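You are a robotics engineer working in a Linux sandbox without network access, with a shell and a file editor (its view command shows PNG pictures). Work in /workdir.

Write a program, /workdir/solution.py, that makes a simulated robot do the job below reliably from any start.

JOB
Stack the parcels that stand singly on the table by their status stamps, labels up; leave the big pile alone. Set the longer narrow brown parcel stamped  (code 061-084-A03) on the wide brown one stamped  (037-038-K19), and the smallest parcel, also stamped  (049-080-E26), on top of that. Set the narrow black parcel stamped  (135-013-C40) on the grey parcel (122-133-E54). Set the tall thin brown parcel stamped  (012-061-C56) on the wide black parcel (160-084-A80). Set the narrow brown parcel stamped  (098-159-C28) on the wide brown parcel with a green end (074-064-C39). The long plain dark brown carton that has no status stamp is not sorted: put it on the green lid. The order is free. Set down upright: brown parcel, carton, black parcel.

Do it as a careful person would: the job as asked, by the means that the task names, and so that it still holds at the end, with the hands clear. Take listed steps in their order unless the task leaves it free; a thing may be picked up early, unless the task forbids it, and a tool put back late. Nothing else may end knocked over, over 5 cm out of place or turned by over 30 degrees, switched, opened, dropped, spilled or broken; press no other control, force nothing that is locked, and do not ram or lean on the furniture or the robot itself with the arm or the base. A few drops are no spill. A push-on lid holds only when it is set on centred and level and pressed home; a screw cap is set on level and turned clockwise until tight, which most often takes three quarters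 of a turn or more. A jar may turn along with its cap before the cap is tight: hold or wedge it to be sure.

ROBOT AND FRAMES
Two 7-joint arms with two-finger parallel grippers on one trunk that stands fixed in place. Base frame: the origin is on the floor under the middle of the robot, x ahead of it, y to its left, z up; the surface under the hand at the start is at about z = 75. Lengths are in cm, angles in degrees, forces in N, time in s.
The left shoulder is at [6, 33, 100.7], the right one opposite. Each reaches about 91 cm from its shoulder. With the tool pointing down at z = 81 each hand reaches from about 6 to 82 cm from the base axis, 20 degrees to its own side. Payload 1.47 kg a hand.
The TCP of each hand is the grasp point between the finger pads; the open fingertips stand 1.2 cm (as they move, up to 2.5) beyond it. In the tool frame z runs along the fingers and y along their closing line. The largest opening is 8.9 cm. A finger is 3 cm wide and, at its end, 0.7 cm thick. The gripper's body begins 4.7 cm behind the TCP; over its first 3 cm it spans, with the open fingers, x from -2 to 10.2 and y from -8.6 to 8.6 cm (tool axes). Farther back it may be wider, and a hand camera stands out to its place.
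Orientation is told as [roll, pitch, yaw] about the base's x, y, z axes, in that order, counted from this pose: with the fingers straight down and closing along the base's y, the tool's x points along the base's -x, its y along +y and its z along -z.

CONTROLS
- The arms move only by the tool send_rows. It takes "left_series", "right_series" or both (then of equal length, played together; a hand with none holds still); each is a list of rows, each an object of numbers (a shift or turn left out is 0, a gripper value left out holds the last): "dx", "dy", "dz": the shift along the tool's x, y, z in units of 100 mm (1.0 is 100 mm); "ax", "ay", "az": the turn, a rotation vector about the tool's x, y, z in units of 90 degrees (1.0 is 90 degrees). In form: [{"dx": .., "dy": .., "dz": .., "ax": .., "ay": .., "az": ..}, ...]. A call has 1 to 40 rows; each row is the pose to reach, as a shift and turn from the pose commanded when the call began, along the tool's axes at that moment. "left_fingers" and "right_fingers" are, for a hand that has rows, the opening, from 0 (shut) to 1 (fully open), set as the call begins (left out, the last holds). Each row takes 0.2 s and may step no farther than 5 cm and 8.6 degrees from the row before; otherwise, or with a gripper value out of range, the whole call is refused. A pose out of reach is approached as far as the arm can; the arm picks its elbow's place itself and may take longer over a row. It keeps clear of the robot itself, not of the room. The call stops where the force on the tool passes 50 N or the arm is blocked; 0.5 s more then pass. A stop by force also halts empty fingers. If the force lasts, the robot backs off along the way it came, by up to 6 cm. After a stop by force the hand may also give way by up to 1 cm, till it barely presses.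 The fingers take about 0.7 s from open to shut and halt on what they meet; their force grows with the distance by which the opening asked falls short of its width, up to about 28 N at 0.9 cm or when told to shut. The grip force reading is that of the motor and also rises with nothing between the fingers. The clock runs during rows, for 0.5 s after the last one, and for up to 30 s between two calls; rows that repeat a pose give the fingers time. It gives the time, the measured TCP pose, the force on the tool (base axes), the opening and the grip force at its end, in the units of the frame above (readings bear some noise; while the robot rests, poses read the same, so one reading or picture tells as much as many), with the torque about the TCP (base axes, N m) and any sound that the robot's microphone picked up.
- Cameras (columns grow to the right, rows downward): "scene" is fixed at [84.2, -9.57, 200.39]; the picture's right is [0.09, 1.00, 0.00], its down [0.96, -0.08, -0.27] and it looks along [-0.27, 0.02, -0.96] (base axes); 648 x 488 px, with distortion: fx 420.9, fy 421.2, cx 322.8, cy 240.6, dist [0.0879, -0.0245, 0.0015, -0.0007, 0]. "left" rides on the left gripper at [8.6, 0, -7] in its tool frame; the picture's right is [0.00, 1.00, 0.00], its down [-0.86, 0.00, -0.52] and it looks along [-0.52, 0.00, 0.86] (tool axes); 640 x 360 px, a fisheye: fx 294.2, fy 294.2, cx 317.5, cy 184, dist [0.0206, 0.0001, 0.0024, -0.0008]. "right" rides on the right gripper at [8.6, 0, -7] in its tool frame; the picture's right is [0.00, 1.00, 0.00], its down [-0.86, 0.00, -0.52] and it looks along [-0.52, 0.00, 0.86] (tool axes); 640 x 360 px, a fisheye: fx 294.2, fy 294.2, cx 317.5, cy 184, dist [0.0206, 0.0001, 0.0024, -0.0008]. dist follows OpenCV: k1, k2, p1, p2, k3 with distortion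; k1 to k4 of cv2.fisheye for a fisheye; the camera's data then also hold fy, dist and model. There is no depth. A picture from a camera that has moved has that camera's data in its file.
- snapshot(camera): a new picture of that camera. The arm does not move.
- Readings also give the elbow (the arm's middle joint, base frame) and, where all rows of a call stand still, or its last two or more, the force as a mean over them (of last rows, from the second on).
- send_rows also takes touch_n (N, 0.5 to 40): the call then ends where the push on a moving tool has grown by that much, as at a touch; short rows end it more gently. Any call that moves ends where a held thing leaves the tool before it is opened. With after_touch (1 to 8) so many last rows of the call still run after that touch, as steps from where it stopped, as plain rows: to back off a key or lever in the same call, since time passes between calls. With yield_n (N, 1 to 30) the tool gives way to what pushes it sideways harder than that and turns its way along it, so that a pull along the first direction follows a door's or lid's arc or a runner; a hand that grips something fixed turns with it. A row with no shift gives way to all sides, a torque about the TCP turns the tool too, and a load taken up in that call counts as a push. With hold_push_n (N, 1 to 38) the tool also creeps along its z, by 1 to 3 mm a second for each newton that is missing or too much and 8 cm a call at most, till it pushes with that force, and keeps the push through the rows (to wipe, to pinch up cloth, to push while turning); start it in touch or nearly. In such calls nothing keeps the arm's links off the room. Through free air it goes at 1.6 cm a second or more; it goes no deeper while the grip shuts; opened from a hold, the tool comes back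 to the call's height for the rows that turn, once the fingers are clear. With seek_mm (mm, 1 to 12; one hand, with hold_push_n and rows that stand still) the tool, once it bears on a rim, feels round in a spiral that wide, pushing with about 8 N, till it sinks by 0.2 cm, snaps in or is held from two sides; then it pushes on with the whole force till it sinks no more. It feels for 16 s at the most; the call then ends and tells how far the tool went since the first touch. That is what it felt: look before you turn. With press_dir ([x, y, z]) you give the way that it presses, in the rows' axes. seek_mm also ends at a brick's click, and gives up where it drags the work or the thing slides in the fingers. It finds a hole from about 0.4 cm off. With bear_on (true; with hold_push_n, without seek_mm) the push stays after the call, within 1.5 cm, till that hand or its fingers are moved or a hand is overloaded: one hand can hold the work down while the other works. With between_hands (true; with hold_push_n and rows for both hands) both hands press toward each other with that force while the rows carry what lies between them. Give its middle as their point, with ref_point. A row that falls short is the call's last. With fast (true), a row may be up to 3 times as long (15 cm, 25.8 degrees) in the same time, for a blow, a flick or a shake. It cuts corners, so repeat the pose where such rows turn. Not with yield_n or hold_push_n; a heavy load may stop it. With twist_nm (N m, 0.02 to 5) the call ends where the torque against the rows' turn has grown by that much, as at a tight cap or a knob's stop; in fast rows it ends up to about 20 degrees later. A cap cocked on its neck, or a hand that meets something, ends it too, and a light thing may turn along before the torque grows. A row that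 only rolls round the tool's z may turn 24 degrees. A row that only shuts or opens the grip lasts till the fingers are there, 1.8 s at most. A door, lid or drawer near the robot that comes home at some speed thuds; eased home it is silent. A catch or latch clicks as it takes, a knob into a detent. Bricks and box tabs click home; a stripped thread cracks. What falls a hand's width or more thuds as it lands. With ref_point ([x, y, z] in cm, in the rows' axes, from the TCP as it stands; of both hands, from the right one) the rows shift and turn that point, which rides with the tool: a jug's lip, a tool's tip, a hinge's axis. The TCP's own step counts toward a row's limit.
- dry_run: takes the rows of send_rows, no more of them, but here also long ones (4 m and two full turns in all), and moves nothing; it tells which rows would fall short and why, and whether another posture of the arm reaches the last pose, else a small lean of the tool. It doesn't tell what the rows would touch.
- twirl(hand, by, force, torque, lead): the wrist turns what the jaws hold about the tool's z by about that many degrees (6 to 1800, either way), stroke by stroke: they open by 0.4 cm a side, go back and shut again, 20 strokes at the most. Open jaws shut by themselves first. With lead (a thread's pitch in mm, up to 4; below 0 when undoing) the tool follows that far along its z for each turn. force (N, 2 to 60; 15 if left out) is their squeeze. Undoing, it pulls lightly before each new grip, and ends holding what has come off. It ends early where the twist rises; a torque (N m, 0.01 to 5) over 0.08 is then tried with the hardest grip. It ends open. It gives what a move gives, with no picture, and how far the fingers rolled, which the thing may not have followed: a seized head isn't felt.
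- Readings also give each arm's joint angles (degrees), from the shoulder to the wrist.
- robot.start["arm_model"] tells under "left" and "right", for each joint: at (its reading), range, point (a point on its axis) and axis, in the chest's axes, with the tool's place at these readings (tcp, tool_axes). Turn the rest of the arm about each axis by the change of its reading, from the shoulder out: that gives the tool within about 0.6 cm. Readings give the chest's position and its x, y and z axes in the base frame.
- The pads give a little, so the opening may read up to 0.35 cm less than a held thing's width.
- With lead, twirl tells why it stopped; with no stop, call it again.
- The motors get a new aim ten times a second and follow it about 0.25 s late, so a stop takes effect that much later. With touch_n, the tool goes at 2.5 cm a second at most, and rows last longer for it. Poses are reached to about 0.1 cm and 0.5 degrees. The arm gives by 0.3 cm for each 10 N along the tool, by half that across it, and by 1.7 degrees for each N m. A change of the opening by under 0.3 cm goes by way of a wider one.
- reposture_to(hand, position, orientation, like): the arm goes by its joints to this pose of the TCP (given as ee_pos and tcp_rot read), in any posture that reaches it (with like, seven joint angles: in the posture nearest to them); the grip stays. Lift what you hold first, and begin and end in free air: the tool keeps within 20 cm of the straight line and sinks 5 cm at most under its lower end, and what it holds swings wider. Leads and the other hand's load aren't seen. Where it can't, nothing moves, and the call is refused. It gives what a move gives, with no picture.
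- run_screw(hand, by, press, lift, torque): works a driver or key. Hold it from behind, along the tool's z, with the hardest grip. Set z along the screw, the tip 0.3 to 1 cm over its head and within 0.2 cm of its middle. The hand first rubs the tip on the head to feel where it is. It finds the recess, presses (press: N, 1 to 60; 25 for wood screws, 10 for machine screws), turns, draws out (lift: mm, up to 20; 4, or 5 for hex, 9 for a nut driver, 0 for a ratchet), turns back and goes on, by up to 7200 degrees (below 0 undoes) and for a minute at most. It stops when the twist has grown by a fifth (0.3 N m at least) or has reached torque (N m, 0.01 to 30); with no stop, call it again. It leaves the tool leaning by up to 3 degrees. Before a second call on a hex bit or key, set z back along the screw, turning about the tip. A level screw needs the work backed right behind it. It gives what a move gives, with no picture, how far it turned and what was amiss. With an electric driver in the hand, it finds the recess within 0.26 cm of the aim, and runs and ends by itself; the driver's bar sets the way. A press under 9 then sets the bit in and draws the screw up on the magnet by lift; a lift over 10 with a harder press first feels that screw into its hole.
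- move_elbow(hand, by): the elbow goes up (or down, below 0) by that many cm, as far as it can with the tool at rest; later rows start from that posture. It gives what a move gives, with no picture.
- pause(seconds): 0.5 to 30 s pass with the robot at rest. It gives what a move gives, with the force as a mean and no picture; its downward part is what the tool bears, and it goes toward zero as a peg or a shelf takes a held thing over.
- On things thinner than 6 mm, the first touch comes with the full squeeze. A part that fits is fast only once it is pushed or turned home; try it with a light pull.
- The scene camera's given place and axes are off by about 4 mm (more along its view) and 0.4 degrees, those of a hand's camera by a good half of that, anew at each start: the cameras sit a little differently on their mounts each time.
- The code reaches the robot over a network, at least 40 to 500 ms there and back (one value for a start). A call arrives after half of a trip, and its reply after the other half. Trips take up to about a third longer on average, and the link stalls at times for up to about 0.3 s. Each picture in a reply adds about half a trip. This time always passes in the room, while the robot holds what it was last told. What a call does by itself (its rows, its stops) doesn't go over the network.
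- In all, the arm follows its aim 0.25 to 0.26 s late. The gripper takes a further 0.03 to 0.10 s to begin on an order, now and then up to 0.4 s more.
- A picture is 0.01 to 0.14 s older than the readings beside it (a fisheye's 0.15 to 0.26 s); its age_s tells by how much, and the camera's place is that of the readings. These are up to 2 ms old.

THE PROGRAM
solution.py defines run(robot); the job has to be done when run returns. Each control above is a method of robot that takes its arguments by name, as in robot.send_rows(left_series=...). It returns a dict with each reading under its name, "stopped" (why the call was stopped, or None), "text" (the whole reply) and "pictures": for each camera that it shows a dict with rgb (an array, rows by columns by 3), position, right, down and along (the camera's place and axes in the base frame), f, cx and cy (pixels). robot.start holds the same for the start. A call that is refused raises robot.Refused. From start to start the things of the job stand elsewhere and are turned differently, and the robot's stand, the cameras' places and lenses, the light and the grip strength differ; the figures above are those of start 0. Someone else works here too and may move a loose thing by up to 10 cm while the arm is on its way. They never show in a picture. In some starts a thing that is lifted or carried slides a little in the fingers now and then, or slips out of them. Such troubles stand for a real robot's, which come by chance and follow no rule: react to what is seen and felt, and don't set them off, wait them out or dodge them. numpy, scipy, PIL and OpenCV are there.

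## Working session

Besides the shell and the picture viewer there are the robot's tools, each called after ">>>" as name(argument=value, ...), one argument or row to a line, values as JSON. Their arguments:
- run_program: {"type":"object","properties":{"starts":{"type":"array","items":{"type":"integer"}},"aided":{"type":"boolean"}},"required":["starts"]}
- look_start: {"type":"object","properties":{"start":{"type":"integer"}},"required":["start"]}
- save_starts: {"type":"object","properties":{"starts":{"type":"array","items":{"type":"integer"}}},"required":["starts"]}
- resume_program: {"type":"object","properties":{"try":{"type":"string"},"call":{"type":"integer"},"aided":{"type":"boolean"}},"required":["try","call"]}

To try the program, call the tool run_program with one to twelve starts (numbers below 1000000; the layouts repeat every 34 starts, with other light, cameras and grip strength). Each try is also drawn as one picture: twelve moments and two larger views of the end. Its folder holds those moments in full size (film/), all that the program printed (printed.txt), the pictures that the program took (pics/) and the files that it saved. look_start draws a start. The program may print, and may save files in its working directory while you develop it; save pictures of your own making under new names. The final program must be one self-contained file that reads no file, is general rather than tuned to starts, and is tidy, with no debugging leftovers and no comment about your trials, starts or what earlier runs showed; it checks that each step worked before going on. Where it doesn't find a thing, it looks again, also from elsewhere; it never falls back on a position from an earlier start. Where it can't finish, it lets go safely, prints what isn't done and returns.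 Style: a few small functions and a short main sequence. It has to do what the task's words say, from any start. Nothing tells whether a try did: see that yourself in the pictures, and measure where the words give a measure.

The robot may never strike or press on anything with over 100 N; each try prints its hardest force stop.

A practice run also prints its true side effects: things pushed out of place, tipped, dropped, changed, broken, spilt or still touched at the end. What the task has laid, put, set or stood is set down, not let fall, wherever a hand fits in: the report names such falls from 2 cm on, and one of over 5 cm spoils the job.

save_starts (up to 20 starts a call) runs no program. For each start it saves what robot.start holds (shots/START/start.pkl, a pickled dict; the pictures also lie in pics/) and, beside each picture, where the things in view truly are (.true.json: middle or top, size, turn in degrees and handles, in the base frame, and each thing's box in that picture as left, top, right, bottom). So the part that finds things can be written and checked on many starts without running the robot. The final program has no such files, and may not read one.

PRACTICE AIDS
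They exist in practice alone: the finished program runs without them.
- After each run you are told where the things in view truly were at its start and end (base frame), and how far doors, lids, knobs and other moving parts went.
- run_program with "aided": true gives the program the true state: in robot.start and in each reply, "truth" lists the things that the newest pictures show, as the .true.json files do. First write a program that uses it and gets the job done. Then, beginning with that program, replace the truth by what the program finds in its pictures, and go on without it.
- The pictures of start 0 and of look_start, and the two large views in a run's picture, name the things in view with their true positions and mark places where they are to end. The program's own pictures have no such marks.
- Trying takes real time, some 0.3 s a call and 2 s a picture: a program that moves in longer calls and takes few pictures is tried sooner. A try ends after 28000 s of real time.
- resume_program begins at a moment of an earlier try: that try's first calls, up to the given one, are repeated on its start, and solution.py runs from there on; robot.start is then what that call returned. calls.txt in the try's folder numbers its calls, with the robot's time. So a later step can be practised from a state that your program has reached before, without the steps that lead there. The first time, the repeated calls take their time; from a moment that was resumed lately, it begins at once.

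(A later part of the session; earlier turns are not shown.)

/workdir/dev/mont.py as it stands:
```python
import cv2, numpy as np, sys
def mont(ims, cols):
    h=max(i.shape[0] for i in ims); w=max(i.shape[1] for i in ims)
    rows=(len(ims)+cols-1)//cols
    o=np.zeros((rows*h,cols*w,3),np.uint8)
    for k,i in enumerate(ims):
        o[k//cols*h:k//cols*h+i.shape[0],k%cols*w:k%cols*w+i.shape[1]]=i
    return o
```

View /workdir/dev/m0.png

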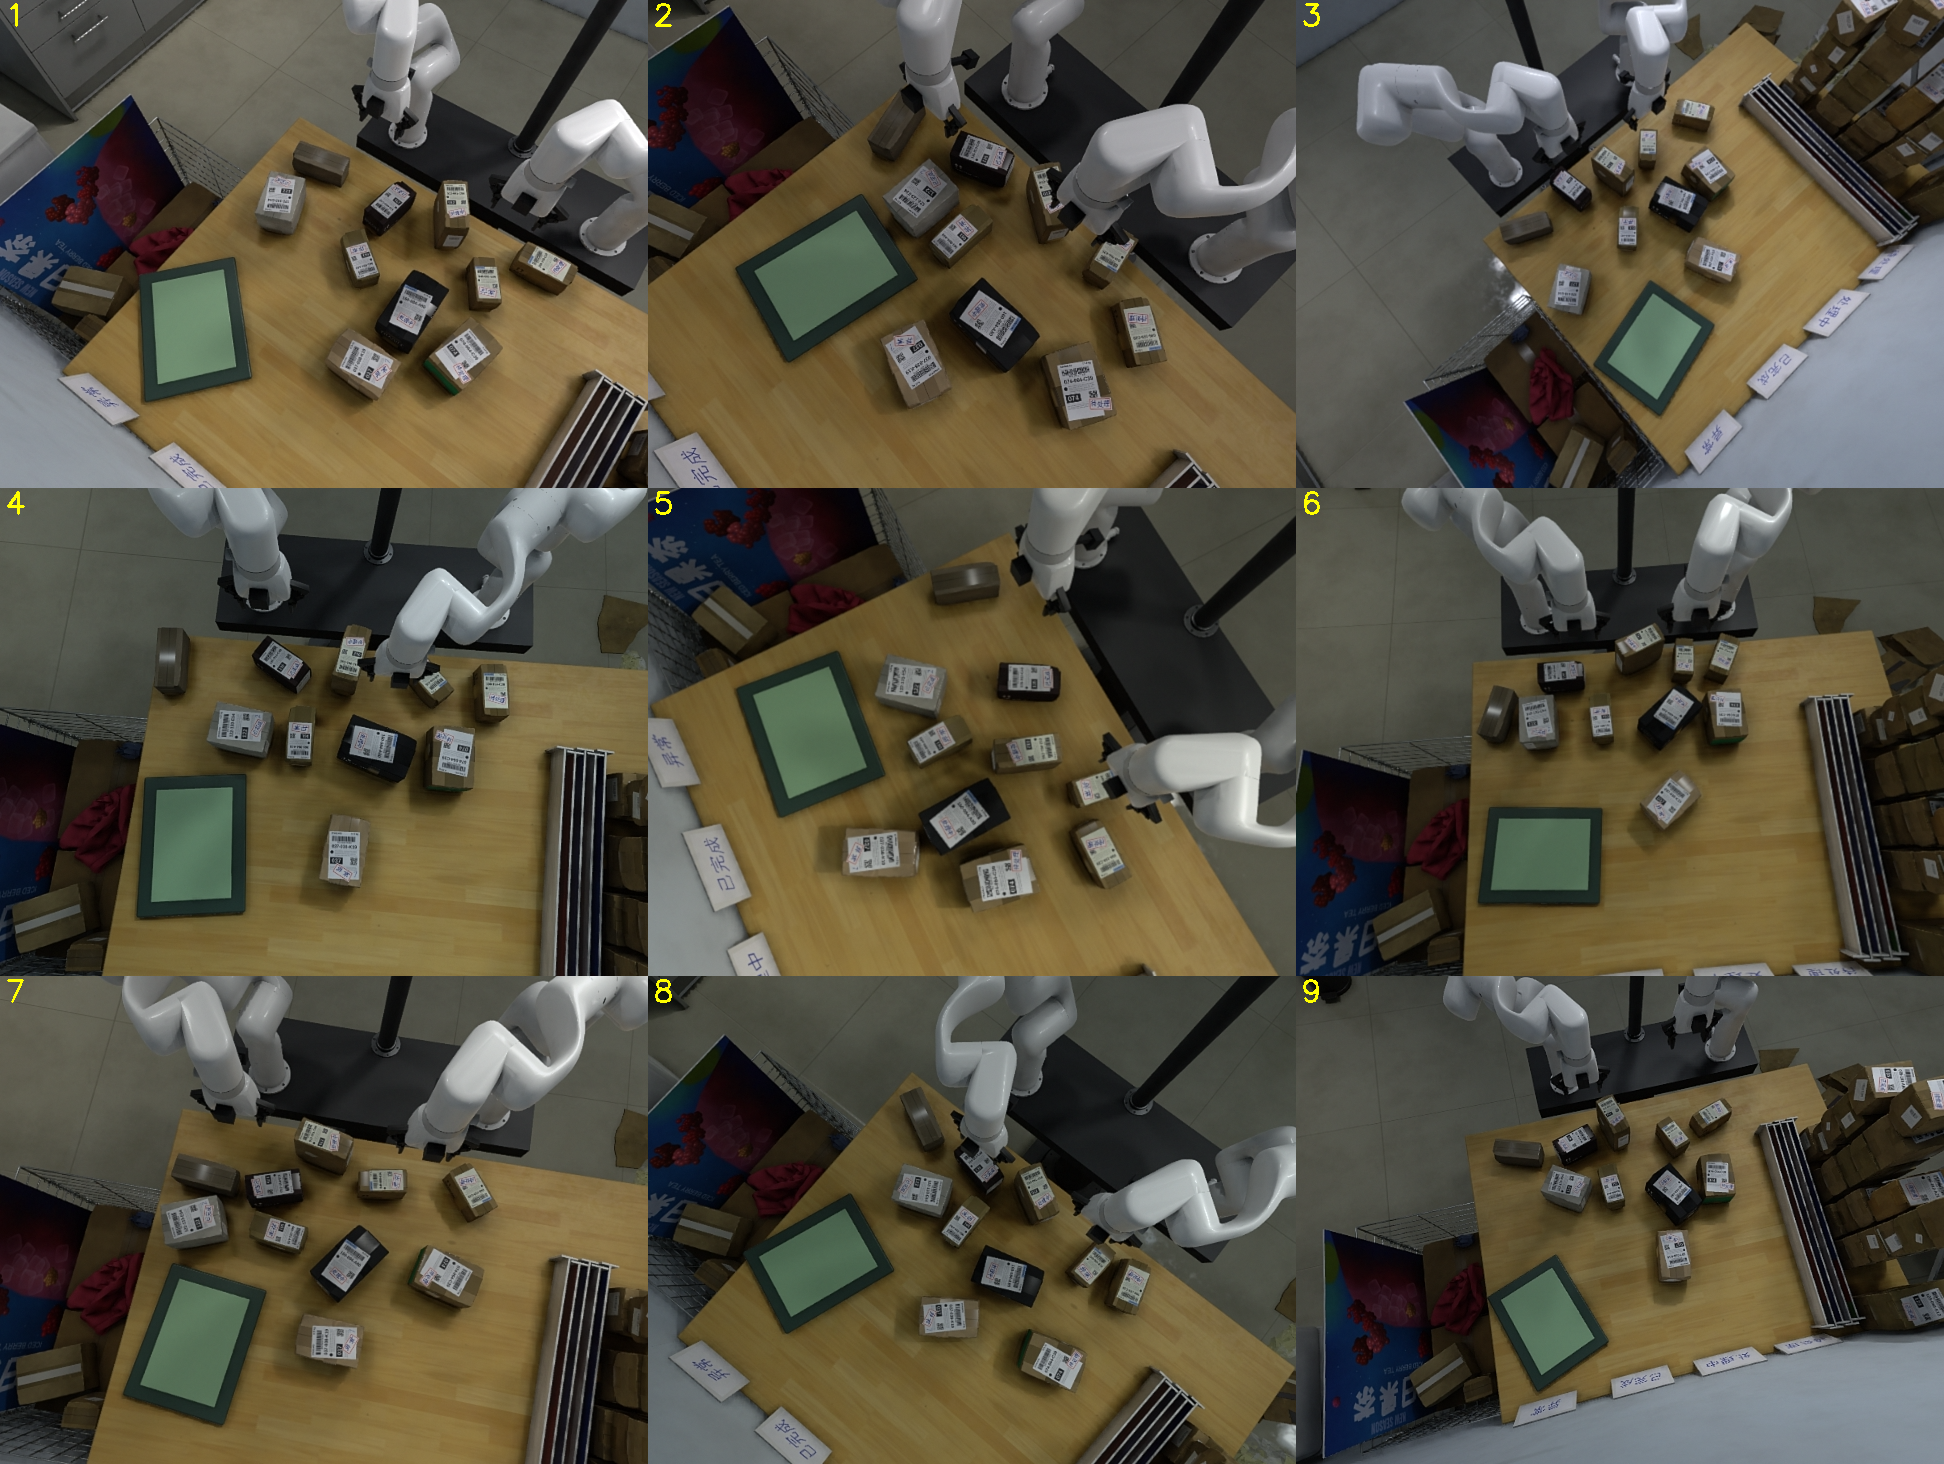

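View /workdir/dev/m9.png

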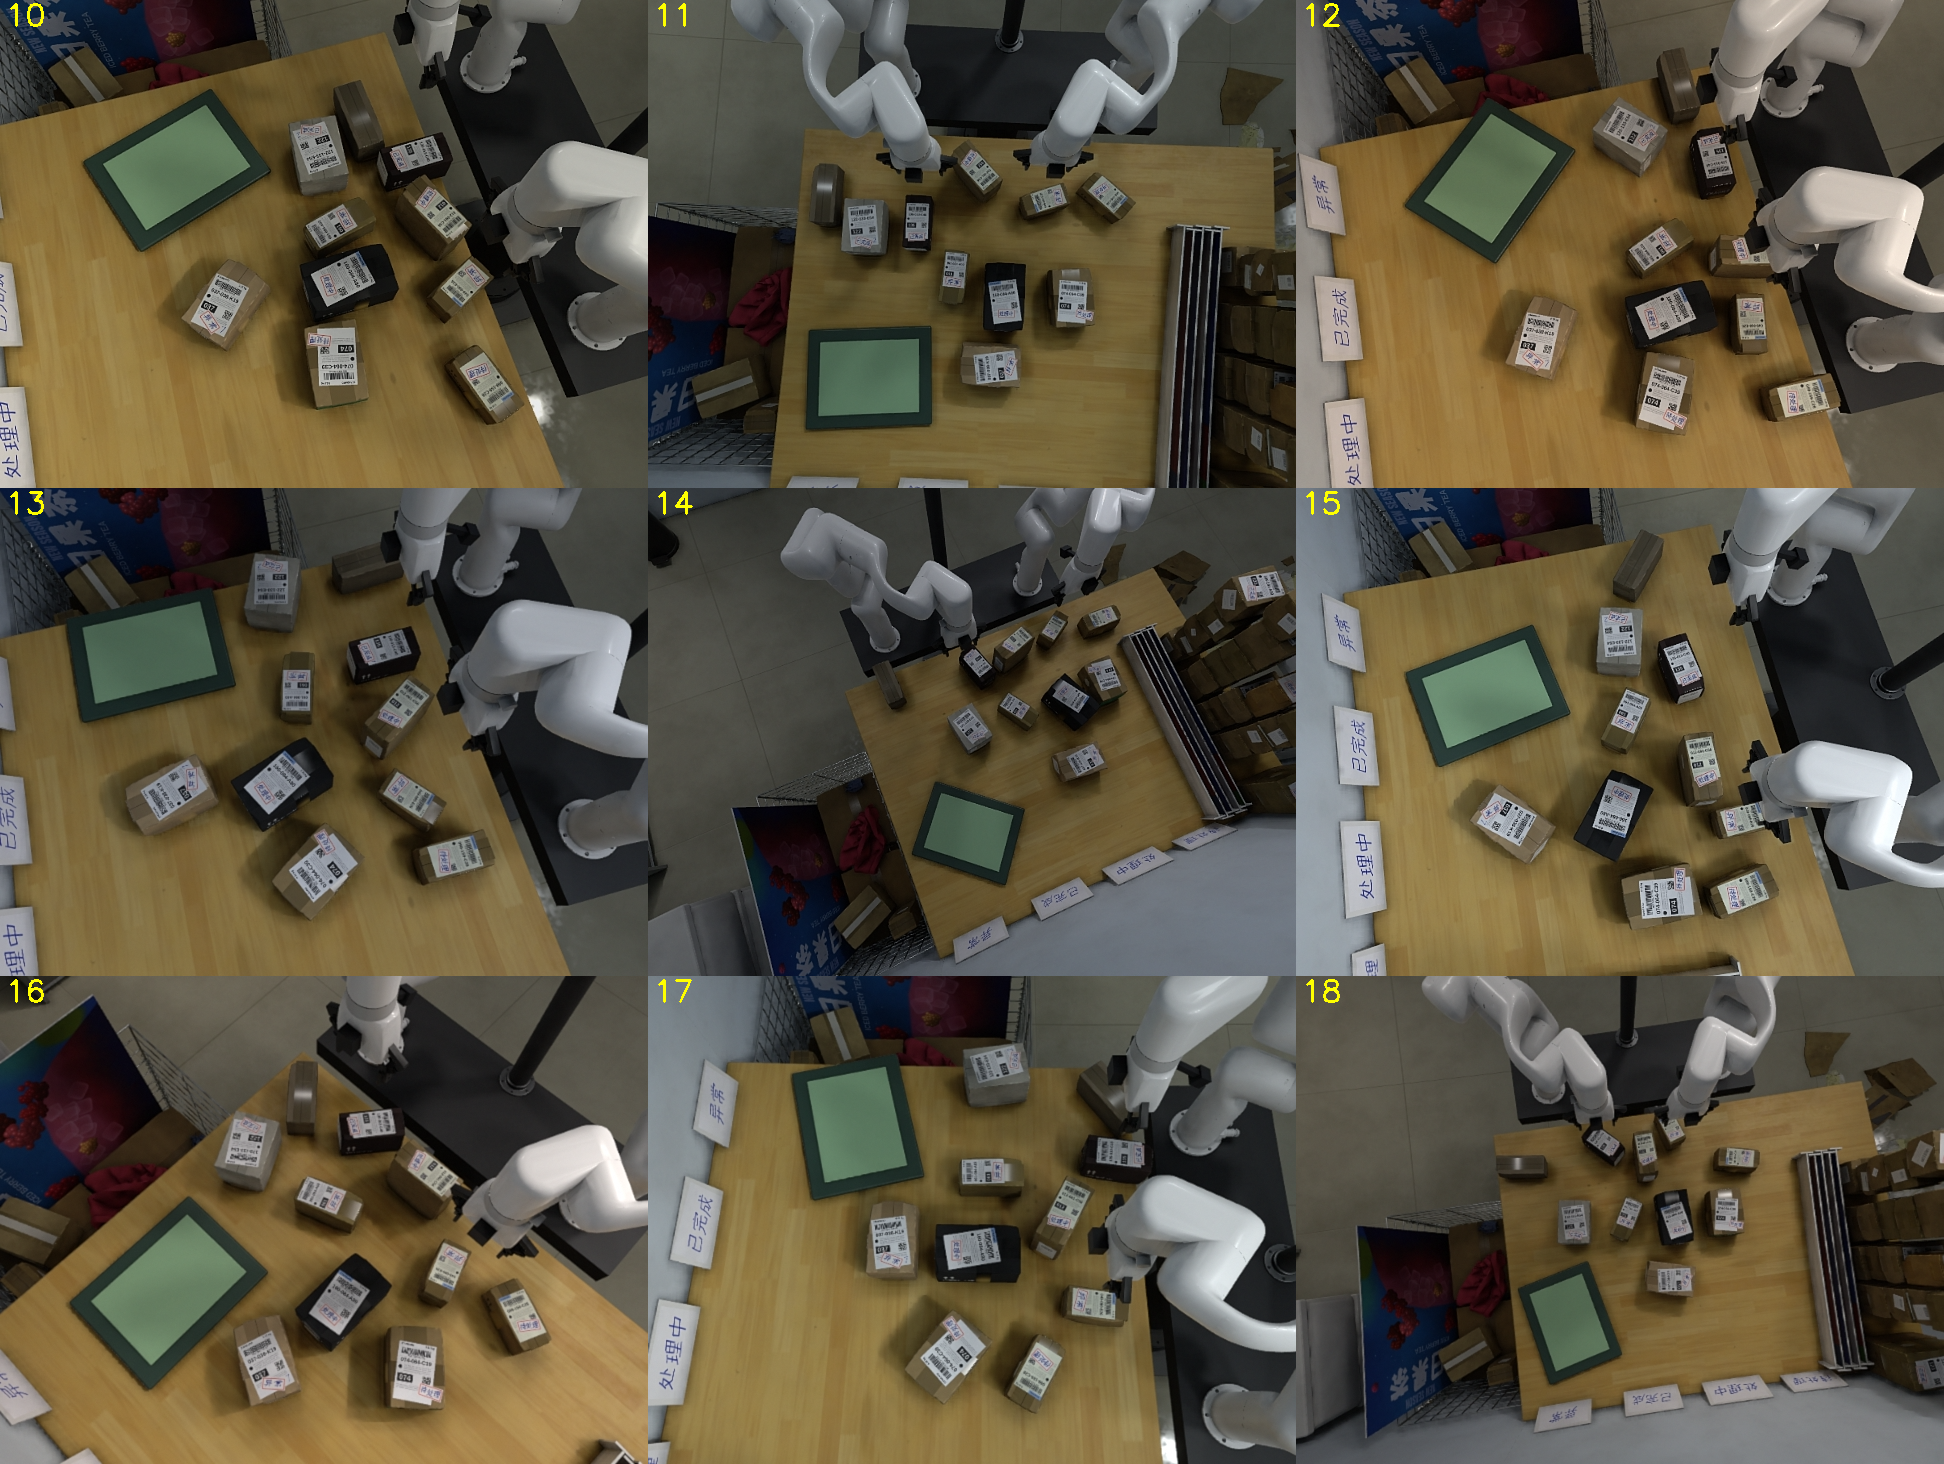

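```bash
cd /workdir; cat > dev/common.py <<'E'
import json,pickle,numpy as np
SZ={'A03':(15,7.2,7.5),'K19':(16.5,10.6,8),'E26':(13,6.8,8),'carton':(17,7,7.5),'lid':(27.2,35.2,1.7),'C40':(15,7.4,9),'E54':(15,11,9.7),'C56':(15,7,14.5),'A80':(18.5,11,10),'C28':(14.5,7.2,7.5),'C39':(16,11,8.9)}
def named(things):
    o={}
    for t in things:
        for n,s in SZ.items():
            if np.allclose(s,t['size'],atol=.06): o[n]=t
    return o
def truth(s):
    o={}
    for c in ('left','right','scene'):
        o.update(named(json.load(open(f'/workdir/shots/{s}/pics/000_{c}.true.json'))['things']))
    return o
def start(s): return pickle.load(open(f'/workdir/shots/{s}/start.pkl','rb'))
E
python3 - <<'E'
import sys; sys.path.insert(0,'dev')
from common import *
for n in SZ:
    print(n)
    print('  ',' '.join('(%.0f,%.0f,%.0f)'%(*truth(s)[n]['centre'][:2],truth(s)[n]['yaw']) for s in range(20) if n in truth(s)))
for s in range(20):
    print(s,len(truth(s)),len(json.load(open(f'shots/{s}/pics/000_scene.true.json'))['things']), truth(s)['lid']['foot_top_z'], start(s)['pictures']['scene']['f'], start(s)['pictures']['left']['f'],start(s)['pictures']['scene']['rgb'].shape)
E
```

```text
A03
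   (49,-15,-170) (55,-20,51) (48,-13,0) (55,-14,-46) (49,-18,0) (65,-3,0) (48,-13,0) (54,-20,82) (53,-18,0) (57,-26,0) (54,-2,13) (65,-13,175) (49,0,20) (58,-13,72) (58,4,-150) (58,-3,-128) (49,-11,-71) (57,-19,0) (61,-11,148) (50,-9,108)
K19
   (80,-2,-120) (79,-3,-90) (76,2,71) (84,-0,-158) (78,-4,173) (89,14,150) (76,6,125) (79,-2,-92) (77,-4,125) (87,-10,-11) (82,8,-140) (89,-2,-90) (80,14,-124) (90,3,11) (84,16,-96) (89,15,131) (84,4,-119) (79,-3,-90) (84,1,-106) (86,5,172)
E26
   (36,11,-114) (42,12,32) (26,15,-169) (37,12,134) (31,16,-139) (36,25,-11) (29,16,-11) (35,5,99) (40,18,-6) (43,2,19) (34,19,-154) (42,12,109) (34,22,-104) (42,18,-51) (32,31,-58) (37,26,0) (44,19,-164) (34,12,-8) (30,10,17) (37,17,30)
carton
   (28,-36,17) (35,-48,102) (40,-46,-162) (31,-41,-113) (31,-55,-175) (40,-37,-18) (43,-46,162) (42,-43,-94) (37,-47,-116) (36,-56,71) (42,-26,-87) (43,-52,0) (33,-40,90) (33,-40,-176) (28,-38,-179) (46,-45,-129) (34,-34,41) (28,-40,-53) (37,-46,83) (27,-32,103)
lid
   (80,-33,85) (96,-46,-42) (78,-29,81) (91,-35,13) (79,-43,-84) (92,-21,-6) (88,-34,174) (86,-36,-96) (89,-44,69) (97,-57,-70) (86,-28,108) (94,-36,-176) (84,-28,-46) (89,-33,90) (91,-31,-40) (91,-19,101) (87,-23,-90) (90,-34,14) (94,-36,103) (90,-25,-12)
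C40
   (29,-22,0) (37,-22,171) (31,-24,114) (30,-20,-173) (30,-25,58) (39,-6,148) (32,-25,90) (42,-24,-72) (38,-25,78) (38,-35,-74) (33,-12,0) (50,-24,0) (31,-17,-94) (37,-16,0) (35,-4,-165) (42,-14,96) (29,-16,-41) (28,-23,171) (33,-15,44) (33,-14,174)
E54
   (50,-45,-133) (54,-48,-159) (49,-26,179) (58,-44,124) (49,-34,82) (64,-18,137) (48,-33,0) (55,-43,111) (54,-33,-70) (55,-41,56) (54,-19,-95) (52,-39,0) (49,-29,130) (57,-38,-113) (57,-16,9) (55,-24,-106) (53,-33,-153) (56,-45,-171) (60,-29,-9) (57,-31,147)
C56
   (30,-8,-58) (30,-5,32) (28,-3,59) (36,-4,9) (28,-6,169) (48,10,-22) (26,1,-68) (29,-12,78) (35,-6,61) (34,-19,14) (35,3,-68) (35,-8,-138) (30,8,-15) (40,1,32) (35,12,-73) (44,13,85) (31,2,-90) (42,-7,61) (40,-1,0) (37,4,0)
A80
   (52,1,0) (60,-0,0) (58,8,-88) (61,5,-165) (51,2,-108) (68,16,0) (49,9,129) (59,-0,-36) (58,1,-75) (66,-5,-156) (56,11,0) (70,1,0) (51,16,0) (66,8,18) (63,23,-159) (66,18,-131) (64,7,-2) (60,0,0) (63,6,0) (60,13,-114)
C28
   (32,35,80) (28,23,93) (35,32,-123) (39,36,33) (33,33,4) (44,38,-91) (30,30,-27) (33,30,-143) (38,30,-164) (38,18,109) (36,39,-73) (40,30,-129) (28,40,0) (37,31,0) (36,50,88) (42,41,9) (40,36,66) (48,26,-119) (45,32,77) (39,41,-129)
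C39
   (54,30,25) (62,17,167) (53,30,-116) (60,22,0) (52,22,0) (67,32,-11) (51,27,0) (58,26,77) (68,25,-72) (63,12,171) (64,27,83) (69,20,-174) (56,32,-113) (64,27,32) (60,39,0) (60,38,0) (64,28,-138) (66,23,52) (64,24,176) (61,33,161)
0 11 11 [75.0, 76.7] 420.9 294.2 (488, 648, 3)
1 11 11 [75.0, 76.7] 489.6 294.2 (488, 648, 3)
2 11 11 [75.0, 76.7] 515.3 294.2 (488, 648, 3)
3 11 11 [75.0, 76.7] 357.6 294.2 (488, 648, 3)
4 11 11 [75.0, 76.7] 491.7 294.2 (488, 648, 3)
5 11 11 [75.0, 76.7] 525.1 294.2 (488, 648, 3)
6 11 11 [75.0, 76.7] 405.3 294.2 (488, 648, 3)
7 11 11 [75.0, 76.7] 480.5 294.2 (488, 648, 3)
8 11 11 [75.0, 76.7] 458.1 294.2 (488, 648, 3)
9 11 11 [75.0, 76.7] 379.7 294.2 (488, 648, 3)
10 11 11 [75.0, 76.7] 585.1 294.2 (488, 648, 3)
11 11 11 [75.0, 76.7] 449.0 294.2 (488, 648, 3)
12 11 11 [75.0, 76.7] 564.7 294.2 (488, 648, 3)
13 11 11 [75.0, 76.7] 554.9 294.2 (488, 648, 3)
14 11 11 [75.0, 76.7] 355.7 294.2 (488, 648, 3)
15 11 11 [75.0, 76.7] 492.7 294.2 (488, 648, 3)
16 11 11 [75.0, 76.7] 562.1 294.2 (488, 648, 3)
17 11 11 [75.0, 76.7] 552.6 294.2 (488, 648, 3)
18 11 11 [75.0, 76.7] 366.6 294.2 (488, 648, 3)
19 11 11 [75.0, 76.7] 416.4 294.2 (488, 648, 3)
```

```bash
cd /workdir; cat >> dev/common.py <<'E'
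import cv2
def project(cam,P):
    P=np.asarray(P,float)-cam['position']
    x,y,z=P@cam['right'],P@cam['down'],P@cam['along']
    k=cam['dist']
    if cam['model']=='fisheye':
        r=np.hypot(x,y)+1e-9; t=np.arctan2(r,z); t2=t*t
        s=t*(1+t2*(k[0]+t2*(k[1]+t2*(k[2]+t2*k[3]))))/r
        u,v=x*s,y*s
    else:
        a,b=x/z,y/z; r2=a*a+b*b; s=1+r2*(k[0]+r2*(k[1]+r2*k[4]))
        u=a*s+2*k[2]*a*b+k[3]*(r2+2*a*a); v=b*s+k[2]*(r2+2*b*b)+2*k[3]*a*b
    return np.stack([cam['f']*u+cam['cx'],cam['fy']*v+cam['cy']],-1)
def top(cam,t,ppc=12,half=(11,8)):
    a=np.radians(t['yaw']); ex=np.array([np.cos(a),np.sin(a),0]); ey=np.array([-np.sin(a),np.cos(a),0])
    u,v=np.meshgrid(np.arange(-half[0],half[0],1/ppc)+.5/ppc,np.arange(-half[1],half[1],1/ppc)+.5/ppc)
    c=np.array([*t['centre'][:2],t['foot_top_z'][1]])
    uv=project(cam,c+u[...,None]*ex-v[...,None]*ey).astype(np.float32)
    return cv2.remap(cam['rgb'],uv[...,0],uv[...,1],cv2.INTER_CUBIC)
E
python3 - <<'E'
import sys; sys.path.insert(0,'dev')
from common import *
from mont import mont
ims=[]
for n in SZ:
    if n=='lid': continue
    c=[]
    for s in range(20):
        d=start(s); t=truth(s)[n]
        for k in ('left','right'):
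            cam=d['pictures'][k]; p=np.array([*t['centre'][:2],t['foot_top_z'][1]]); uv=project(cam,p)
            if 60<uv[1]<240 and 60<uv[0]<580: c.append((np.linalg.norm(p-cam['position']),s,k))
    c.sort()
    for _,s,k in c[:6]:
        t=truth(s)[n]
        i=top(start(s)['pictures'][k],t,14)[...,::-1].copy(); i=np.clip(i*1.5,0,255).astype(np.uint8)
        cv2.rectangle(i,(int((11-t['size'][0]/2)*14),int((8-t['size'][1]/2)*14)),(int((11+t['size'][0]/2)*14),int((8+t['size'][1]/2)*14)),(0,255,0),1)
        cv2.putText(i,f'{n} {s}',(3,15),0,.5,(0,255,255)); ims.append(i)
cv2.imwrite('dev/a.png',mont(ims[:30],6)); cv2.imwrite('dev/b.png',mont(ims[30:],6))
E
```

```text
(no output)
```

View /workdir/dev/a.png

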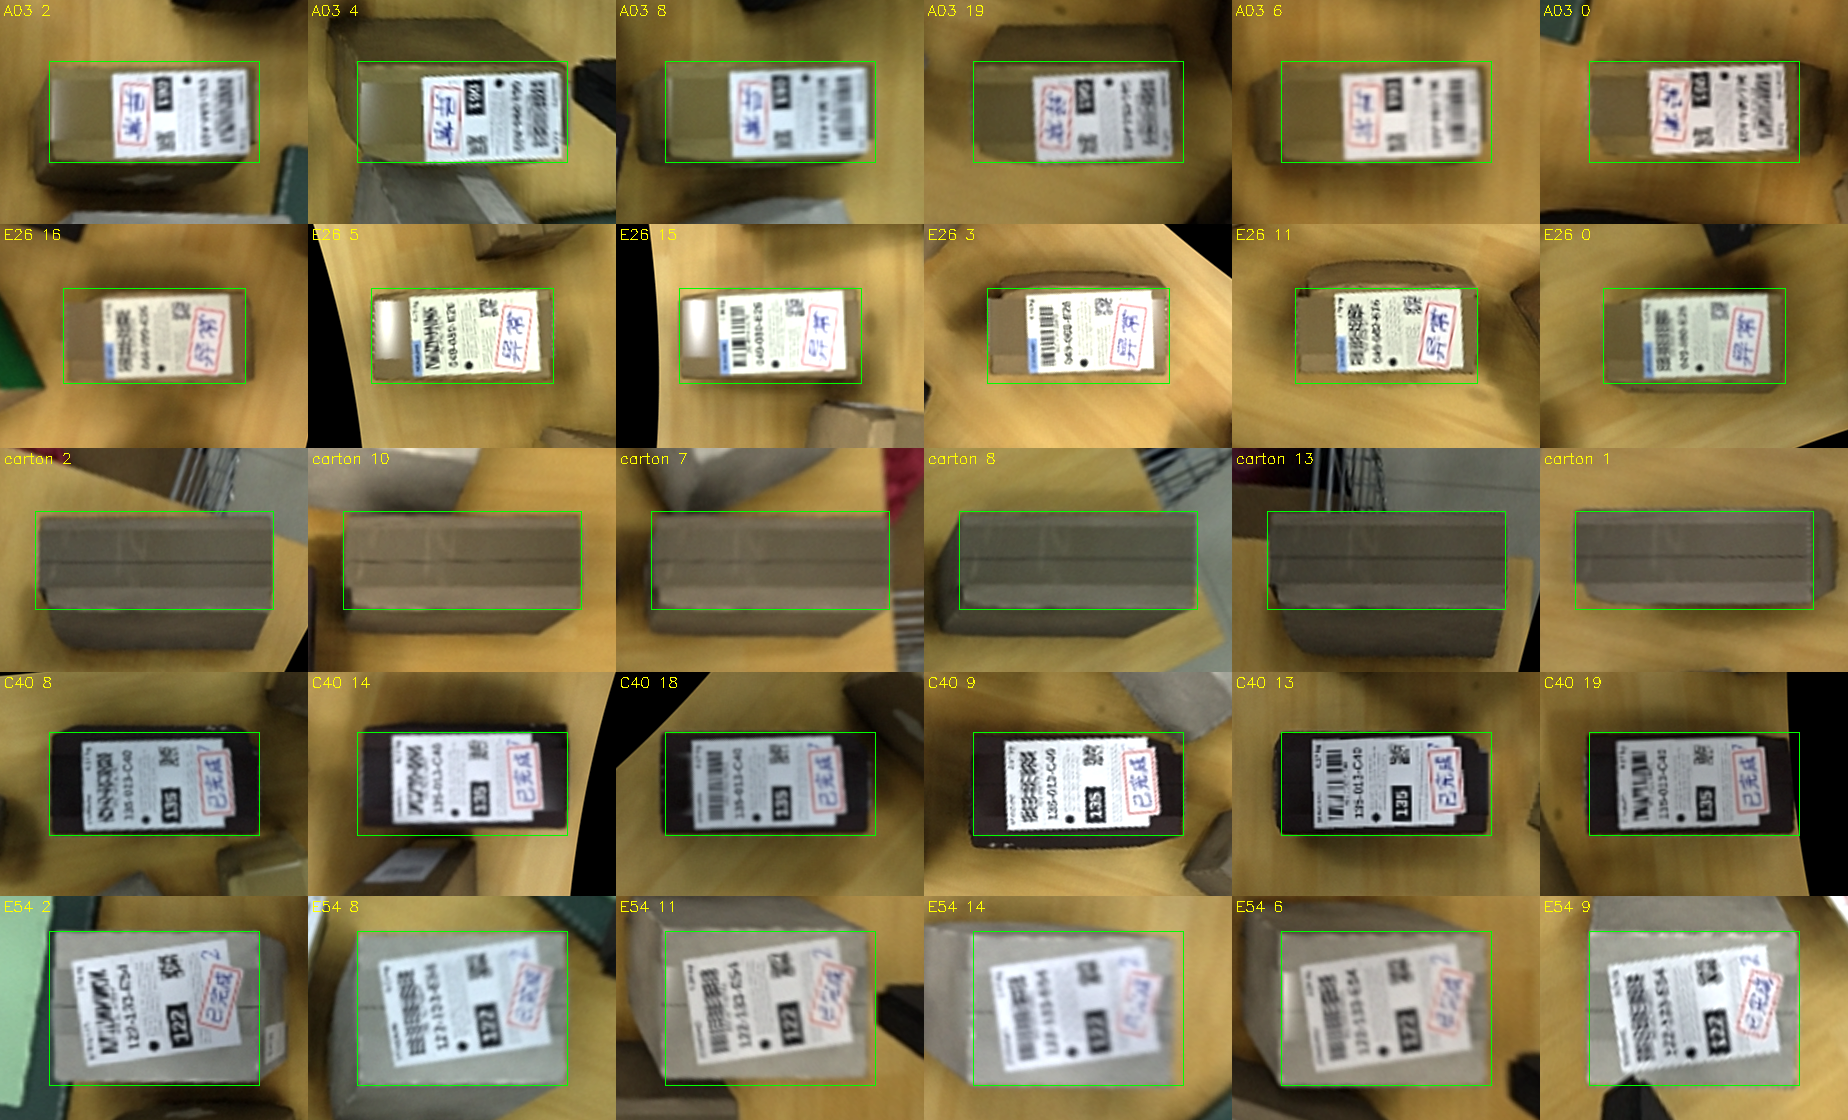

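View /workdir/dev/b.png

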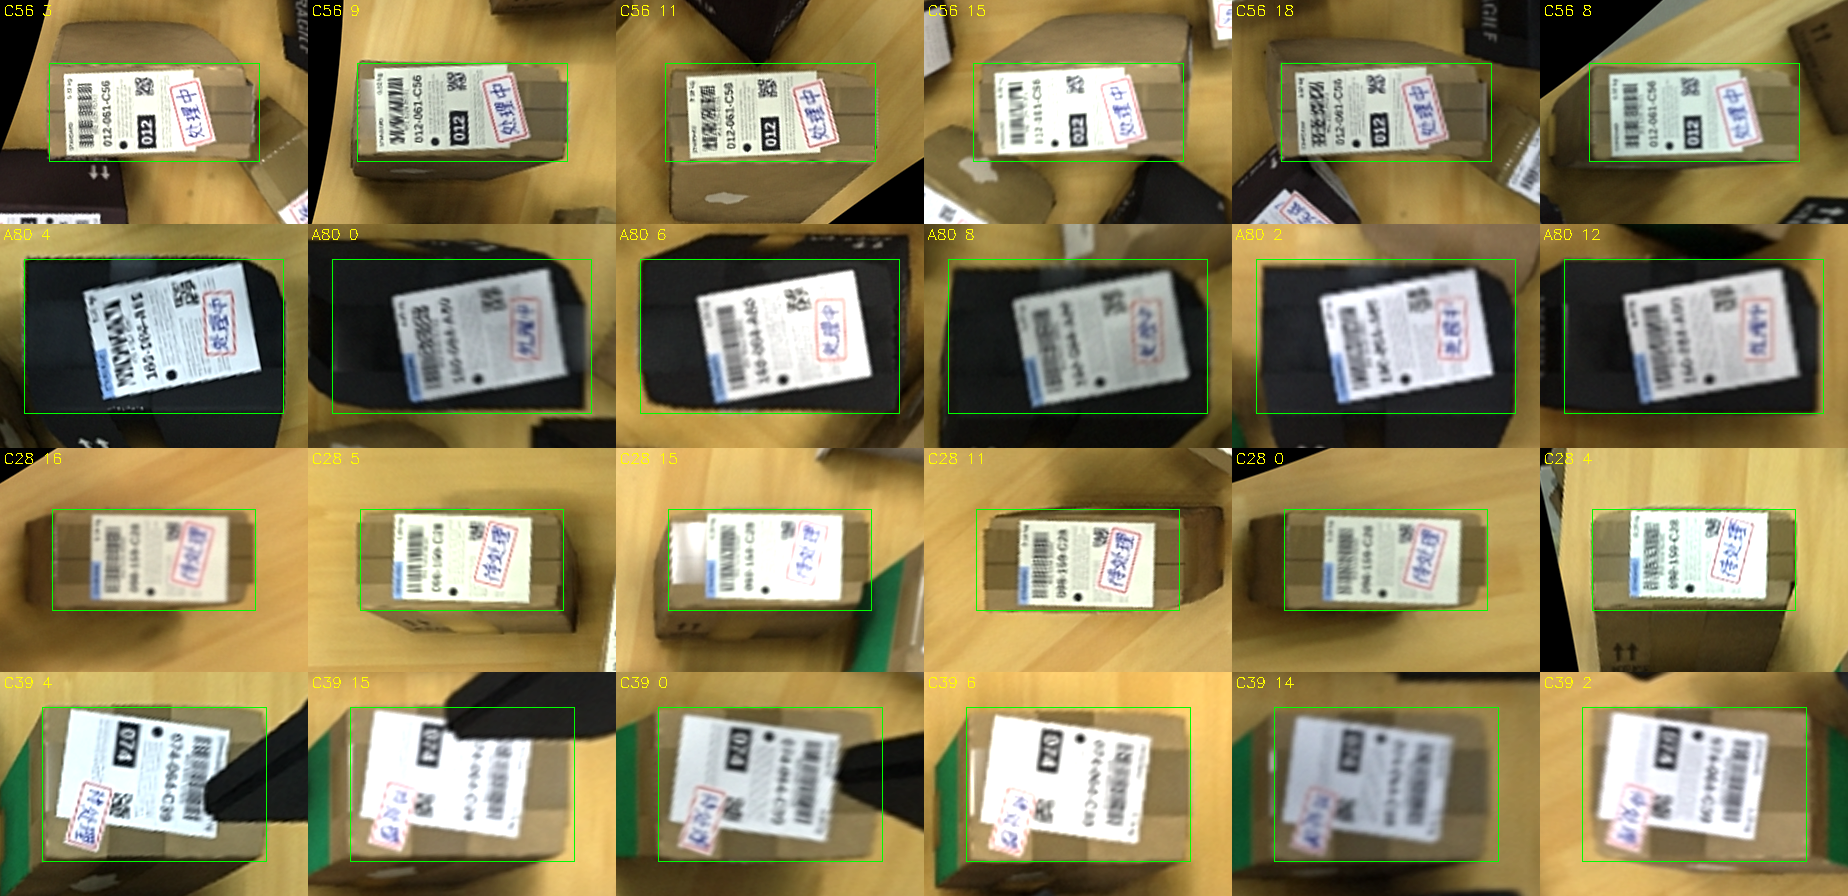

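```bash
cd /workdir; cat > solution.py <<'E'
import numpy as np
from scipy.spatial.transform import Rotation as Rot
R0=np.diag([-1.,1,-1])
def run(robot):
    print(robot.start.keys())
    print(robot.start.get('truth'))
    def show(tag,r):
        print('==',tag,{k:v for k,v in r.items() if k not in('pictures','text','truth')} , list(r.get('pictures',{}).keys())); print(r['text'])
    r=robot.dry_run(right_series=[dict(dx=-2.),dict(dx=-4.),dict(dx=-6.)]); show('dry',r)
    r=robot.dry_run(right_series=[dict(az=.5),dict(az=1.),dict(az=1.5)]); show('dry',r)
    r=robot.dry_run(right_series=[dict(az=-.5),dict(az=-1.),dict(az=-1.5)]); show('dry',r)
    r=robot.send_rows(right_series=[dict(dz=-.2),dict(dz=-.4)]); show('rows',r)
    r=robot.reposture_to(hand='left',position=[30,45,115],orientation=[0,0,180],like=[-20,-20,0,100,0,100,0]); show('rep',r)
    r=robot.snapshot(camera='left'); show('snap',r)
    r=robot.reposture_to(hand='right',position=[55,-30,105],orientation=[0,45,180],like=[0,0,0,100,0,60,0]); show('rep',r)
    r=robot.snapshot(camera='right')
    r=robot.snapshot(camera='scene')
    r=robot.reposture_to(hand='left',position=[55,5,105],orientation=[0,-60,90]); show('rep',r)
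    r=robot.snapshot(camera='left')
    r=robot.snapshot(camera='right')
    r=robot.pause(seconds=1); show('pause',r)
E
```

```text
(no output)
```

>>> run_program(
  starts=[0],
  aided=true,
)

```text
start 0: the program crashed; ended at 12 s after 10 calls; force stops 0; side effects: none; picture: runs/002_start0/film.png
truly, at the start (base frame, cm): parcel middle [48.6, -14.7, 78.7], turned -170.0 degrees; parcel middle [80.0, -1.5, 79.0], turned -120.0 degrees; parcel middle [35.9, 11.3, 79.0], turned -114.0 degrees; small carton middle [28.3, -36.4, 78.7], turned 17.0 degrees; storage bin lid middle [79.6, -32.7, 75.8], turned 85.0 degrees; parcel middle [29.2, -22.0, 79.5], turned 0.0 degrees; parcel middle [50.4, -44.6, 79.8], turned -133.0 degrees; parcel middle [29.5, -7.8, 82.2], turned -58.0 degrees; parcel middle [52.2, 1.0, 80.0], turned 0.0 degrees; parcel middle [32.2, 34.9, 78.7], turned 80.0 degrees; parcel middle [54.3, 29.6, 79.4], turned 25.0 degrees
truly, at the end (base frame, cm): parcel middle [48.6, -14.7, 78.7], turned -170.0 degrees; parcel middle [80.0, -1.5, 79.0], turned -120.0 degrees; parcel middle [35.9, 11.3, 79.0], turned -114.0 degrees; small carton middle [28.3, -36.4, 78.7], turned 17.0 degrees; storage bin lid middle [79.6, -32.7, 75.8], turned 85.0 degrees; parcel middle [29.2, -22.0, 79.5], turned 0.0 degrees; parcel middle [50.4, -44.6, 79.8], turned -133.0 degrees; parcel middle [29.5, -7.8, 82.2], turned -58.0 degrees; parcel middle [52.2, 1.0, 80.0], turned 0.0 degrees; parcel middle [32.2, 34.9, 78.7], turned 80.0 degrees; parcel middle [54.3, 29.6, 79.4], turned 25.0 degrees; parcel middle [60.1, 67.2, 114.4], turned -97.0 degrees; parcel middle [60.9, 68.9, 105.4], turned -86.0 degrees; parcel middle [60.4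, 69.6, 96.5], turned -96.0 degrees
5]
right_tcp_rot: [0.0, 0.0, 0.0]
right_wrist_force: [0.1, 0.0, -0.8]
right_ft_torque: [0.0, 0.0, 0.0]
right_finger_gap: 8.87
right_grip_force: 0.1
right_joint angles: [64.2, -29.6, -24.2, 108.0, -11.9, 99.3, -139.0]
right_elbow: [3.42, -43.29, 128.46]
chest position: [0.01, 0.01, 100.7]
chest axes: [[1.0, 0.0001, 0.0], [-0.0001, 1.0, 0.0], [0.0, 0.0, 1.0]]
== snap {'stopped': None, 'taken': ''} ['left']
taken
== rep {'stopped': None, 'time': 10.8, 'left_ee_pos': [29.97, 45.0, 115.0], 'left_tcp_rot': [0.2, 0.1, -179.8], 'left_wrist_force': [-0.9, -0.2, -0.3], 'left_ft_torque': [0.0, 0.01, 0.01], 'left_finger_gap': 8.85, 'left_grip_force': 0.1, 'left_joint angles': [-10.3, -38.2, -9.6, 119.1, -5.8, 98.6, -18.6], 'left_elbow': [-8.13, 31.27, 126.84], 'right_ee_pos': [54.98, -30.0, 105.03], 'right_tcp_rot': [-0.3, 44.9, 179.9], 'right_wrist_force': [0.1, 1.4, -0.5], 'right_ft_torque': [-0.02, -0.03, -0.03], 'right_finger_gap': 8.87, 'right_grip_force': 0.2, 'right_joint angles': [32.3, -25.3, -30.1, 143.6, -43.5, 17.3, 36.8], 'right_elbow': [0.38, -39.67, 129.16], 'chest position': [0.01, 0.01, 100.7], 'chest axes': [[1.0, 0.0, 0.0], [0.0, 1.0, 0.0], [0.0, 0.0, 1.0]]} []
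time: 10.8
left_ee_pos: [29.97, 45.0, 115.0]
left_tcp_rot: [0.2, 0.1, -179.8]
left_wrist_force: [-0.9, -0.2, -0.3]
left_ft_torque: [0.0, 0.01, 0.01]
left_finger_gap: 8.85
left_grip_force: 0.1
left_joint angles: [-10.3, -38.2, -9.6, 119.1, -5.8, 98.6, -18.6]
left_elbow: [-8.13, 31.27, 126.84]
right_ee_pos: [54.98, -30.0, 105.03]
right_tcp_rot: [-0.3, 44.9, 179.9]
right_wrist_force: [0.1, 1.4, -0.5]
right_ft_torque: [-0.02, -0.03, -0.03]
right_finger_gap: 8.87
right_grip_force: 0.2
right_joint angles: [32.3, -25.3, -30.1, 143.6, -43.5, 17.3, 36.8]
right_elbow: [0.38, -39.67, 129.16]
chest position: [0.01, 0.01, 100.7]
chest axes: [[1.0, 0.0, 0.0], [0.0, 1.0, 0.0], [0.0, 0.0, 1.0]]
Traceback (most recent call last):
  File "solution.py", line 18, in run
    r=robot.reposture_to(hand='left',position=[55,5,105],orientation=[0,-60,90]); show('rep',r)
Refused: it found no way there; nothing moved
```

```bash
cd /workdir; ls -R runs/002_start0 | head -50; cat runs/002_start0/calls.txt; cut -c1-900 runs/002_start0/printed.txt | head -60
```

```text
runs/002_start0:
calls.txt
film
film.png
pics
printed.txt
solution.py

runs/002_start0/film:
00_0s.png
01_0s.png
02_6s.png
03_6s.png
04_6s.png
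05_11s.png
06_11s.png
07_12s.png
08_12s.png
09_12s.png
10_12s.png
11_12s.png

runs/002_start0/pics:
000_left.json
000_left.png
000_right.json
000_right.png
000_scene.json
000_scene.png
007_left.json
007_left.png
010_right.json
010_right.png
011_scene.json
011_scene.png
1 0.2 s dry_run
2 0.6 s dry_run
3 1.0 s dry_run
4 2.2 s send_rows
5 5.8 s reposture_to
6 6.1 s snapshot
7 10.8 s reposture_to
8 11.2 s snapshot
9 11.7 s snapshot
dict_keys(['stopped', 'text', 'time', 'left_ee_pos', 'left_tcp_rot', 'left_wrist_force', 'left_ft_torque', 'left_finger_gap', 'left_grip_force', 'left_joint angles', 'left_elbow', 'right_ee_pos', 'right_tcp_rot', 'right_wrist_force', 'right_ft_torque', 'right_finger_gap', 'right_grip_force', 'right_joint angles', 'right_elbow', 'chest position', 'chest axes', 'truth', 'pictures', 'arm_model'])
[{'name': 'parcel', 'centre': [48.6, -14.7, 78.7], 'size': [15.0, 7.2, 7.5], 'yaw': -170.0, 'tilt': 0, 'foot_top_z': [75.0, 82.5]}, {'name': 'parcel', 'centre': [80.0, -1.5, 79.0], 'size': [16.5, 10.6, 8.0], 'yaw': -120.0, 'tilt': 0, 'foot_top_z': [75.0, 83.0]}, {'name': 'parcel', 'centre': [35.9, 11.3, 79.0], 'size': [13.0, 6.8, 8.0], 'yaw': -114.0, 'tilt': 0, 'foot_top_z': [75.0, 83.0]}, {'name': 'small carton', 'centre': [28.3, -36.4, 78.7], 'size': [17.0, 7.0, 7.5], 'yaw': 17.0, 'tilt': 0, 'foot_top_z': [75.0, 82.5]}, {'name': 'storage bin lid', 'centre': [79.6, -32.7, 75.8], 'size': [27.2, 35.2, 1.7], 'yaw': 85.0, 'tilt': 0, 'foot_top_z': [75.0, 76.7]}, {'name': 'parcel', 'centre': [29.2, -22.0, 79.5], 'size': [15.0, 7.4, 9.0], 'yaw': 0.0, 'tilt': 0, 'foot_top_z': [75.0, 84.0]}, {'name': 'parcel', 'centre': [50.4, -44.6, 79.8], 'size': [15.0, 11.0, 9.7], 'yaw': -133.0, 'tilt': 0, 'f
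== dry {'stopped': None, 'right hand would fall short': 'row 2, 3 (row 2: the arm is stretched; short by 9.7 cm and 0.0 degrees; no clear posture reaches the last pose from here)'} []
right hand would fall short: row 2, 3 (row 2: the arm is stretched; short by 9.7 cm and 0.0 degrees; no clear posture reaches the last pose from here)
== dry {'stopped': None, 'every row is in reach': ''} []
every row is in reach
== dry {'stopped': None, 'right hand would fall short': "row 3 (row 3: the arm would meet the robot's body; short by 0.0 cm and 27.0 degrees; another posture of the arm reaches the last pose)"} []
right hand would fall short: row 3 (row 3: the arm would meet the robot's body; short by 0.0 cm and 27.0 degrees; another posture of the arm reaches the last pose)
== rows {'stopped': None, 'time': 2.2, 'left_ee_pos': [37.07, 12.68, 109.98], 'left_tcp_rot': [0.0, 0.0, 0.0], 'left_wrist_force': [-0.3, 0.0, -0.1], 'left_ft_torque': [0.0, -0.01, 0.0], 'left_finger_gap': 8.85, 'left_grip_force': 0.0, 'left_joint angles': [40.7, -20.5, -6.0, 115.5, -2.1, 85.0, -144.7], 'left_elbow': [2.05, 36.85, 129.98], 'right_ee_pos': [34.83, -18.11, 116.9], 'right_tcp_rot': [0.0, 0.0, 0.0], 'right_wrist_force': [0.9, -0.1, -0.5], 'right_ft_torque': [0.04, 0.0, 0.0], 'right_finger_gap': 8.87, 'right_grip_force': 0.1, 'right_joint angles': [64.2, -29.7, -24.2, 107.9, -11.8, 99.3, -139.1], 'right_elbow': [3.42, -43.29, 128.46], "right joints allow a turn about the tool's z of": [360.0, -100.0], 'chest position': [0.01, 0.01, 100.7], 'chest axes': [[1.0, 0.0, 0.0], [0.0, 1.0, 0.0], [0.0, 0.0, 1.0]]} []
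time: 2.2
left_ee_pos: [37.07, 12.68, 109.98]
left_tcp_rot: [0.0, 0.0, 0.0]
left_wrist_force: [-0.3, 0.0, -0.1]
left_ft_torque: [0.0, -0.01, 0.0]
left_finger_gap: 8.85
left_grip_force: 0.0
left_joint angles: [40.7, -20.5, -6.0, 115.5, -2.1, 85.0, -144.7]
left_elbow: [2.05, 36.85, 129.98]
right_ee_pos: [34.83, -18.11, 116.9]
right_tcp_rot: [0.0, 0.0, 0.0]
right_wrist_force: [0.9, -0.1, -0.5]
right_ft_torque: [0.04, 0.0, 0.0]
right_finger_gap: 8.87
right_grip_force: 0.1
right_joint angles: [64.2, -29.7, -24.2, 107.9, -11.8, 99.3, -139.1]
right_elbow: [3.42, -43.29, 128.46]
right joints allow a turn about the tool's z of: [360.0, -100.0]
chest position: [0.01, 0.01, 100.7]
chest axes: [[1.0, 0.0, 0.0], [0.0, 1.0, 0.0], [0.0, 0.0, 1.0]]
== rep {'stopped': None, 'time': 5.8, 'left_ee_pos': [29.98, 45.0, 114.97], 'left_tcp_rot': [0.2, 0.1, 179.8], 'left_wrist_force': [0.1, 1.3, -0.6], 'left_ft_torque': [0.03, -0.01, -0.01], 'left_finger_gap': 8.85, 'left_grip_force': 0.0, 'left_joint angles': [-10.2, -38.2, -9.7, 119.2, -5.8, 98.5, -18.9], 'left_elbow': [-8.1, 30.98, 126.84], 'right_ee_pos': [34.81, -18.1, 116.85], 'right_tcp_rot': [0.0, 0.0, 0.0], 'right_wrist_force': [0.1, 0.0, -0.8], 'right_ft_torque': [0.0, 0.0, 0.0], 'right_finger_gap': 8.87, 'right_grip_force': 0.1, 'right_joint angles': [64.2, -29.6, -24.2, 108.0, -11.9, 99.3, -139.0], 'right_elbow': [3.42, -43.29, 128.46], 'chest position': [0.01, 0.01, 100.7], 'chest axes': [[1.0, 0.0001, 0.0], [-0.0001, 1.0, 0.0], [0.0, 0.0, 1.0]]} []
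time: 5.8
left_ee_pos: [29.98, 45.0, 114.97]
left_tcp_rot: [0.2, 0.1, 179.8]
left_wrist_force: [0.1, 1.3, -0.6]
left_ft_torque: [0.03, -0.01, -0.01]
left_finger_gap: 8.85
left_grip_force: 0.0
left_joint angles: [-10.2, -38.2, -9.7, 119.2, -5.8, 98.5, -18.9]
left_elbow: [-8.1, 30.98, 126.84]
right_ee_pos: [34.81, -18.1, 116.85]
right_tcp_rot: [0.0, 0.0, 0.0]
right_wrist_force: [0.1, 0.0, -0.8]
right_ft_torque: [0.0, 0.0, 0.0]
right_finger_gap: 8.87
right_grip_force: 0.1
right_joint angles: [64.2, -29.6, -24.2, 108.0, -11.9, 99.3, -139.0]
right_elbow: [3.42, -43.29, 128.46]
chest position: [0.01, 0.01, 100.7]
chest axes: [[1.0, 0.0001, 0.0], [-0.0001, 1.0, 0.0], [0.0, 0.0, 1.0]]
== snap {'stopped': None, 'taken': ''} ['left']
taken
== rep {'stopped': None, 'time': 10.8, 'left_ee_pos': [29.97, 45.0, 115.0], 'left_tcp_rot': [0.2, 0.1, -179.8], 'left_wrist_force': [-0.9, -0.2, -0.3], 'left_ft_torque': [0.0, 0.01, 0.01], 'left_finger_gap': 8.85, 'left_grip_force': 0.1, 'left_joint angles': [-10.3, -38.2, -9.6, 119.1, -5.8, 98.6, -18.6], 'left_elbow': [-8.13, 31.27, 126.84], 'right_ee_pos': [54.98, -30.0, 105.03], 'right_tcp_rot': [-0.3, 44.9, 179.9], 'right_wrist_force': [0.1, 1.4, -0.5], 'right_ft_torque': [-0.02, -0.03, -0.03], 'right_finger_gap': 8.87, 'right_grip_force': 0.2, 'right_joint angles': [32.3, -25.3, -30.1, 143.6, -43.5, 17.3, 36.8], 'right_elbow': [0.38, -39.67, 129.16], 'chest position': [0.01, 0.01, 100.7], 'chest axes': [[1.0, 0.0, 0.0], [0.0, 1.0, 0.0], [0.0, 0.0, 1.0]]} []
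time: 10.8
left_ee_pos: [29.97, 45.0, 115.0]
left_tcp_rot: [0.2, 0.1, -179.8]
left_wrist_force: [-0.9, -0.2, -0.3]
left_ft_torque: [0.0, 0.01, 0.01]
left_finger_gap: 8.85
left_grip_force: 0.1
left_joint angles: [-10.3, -38.2, -9.6, 119.1, -5.8, 98.6, -18.6]
```

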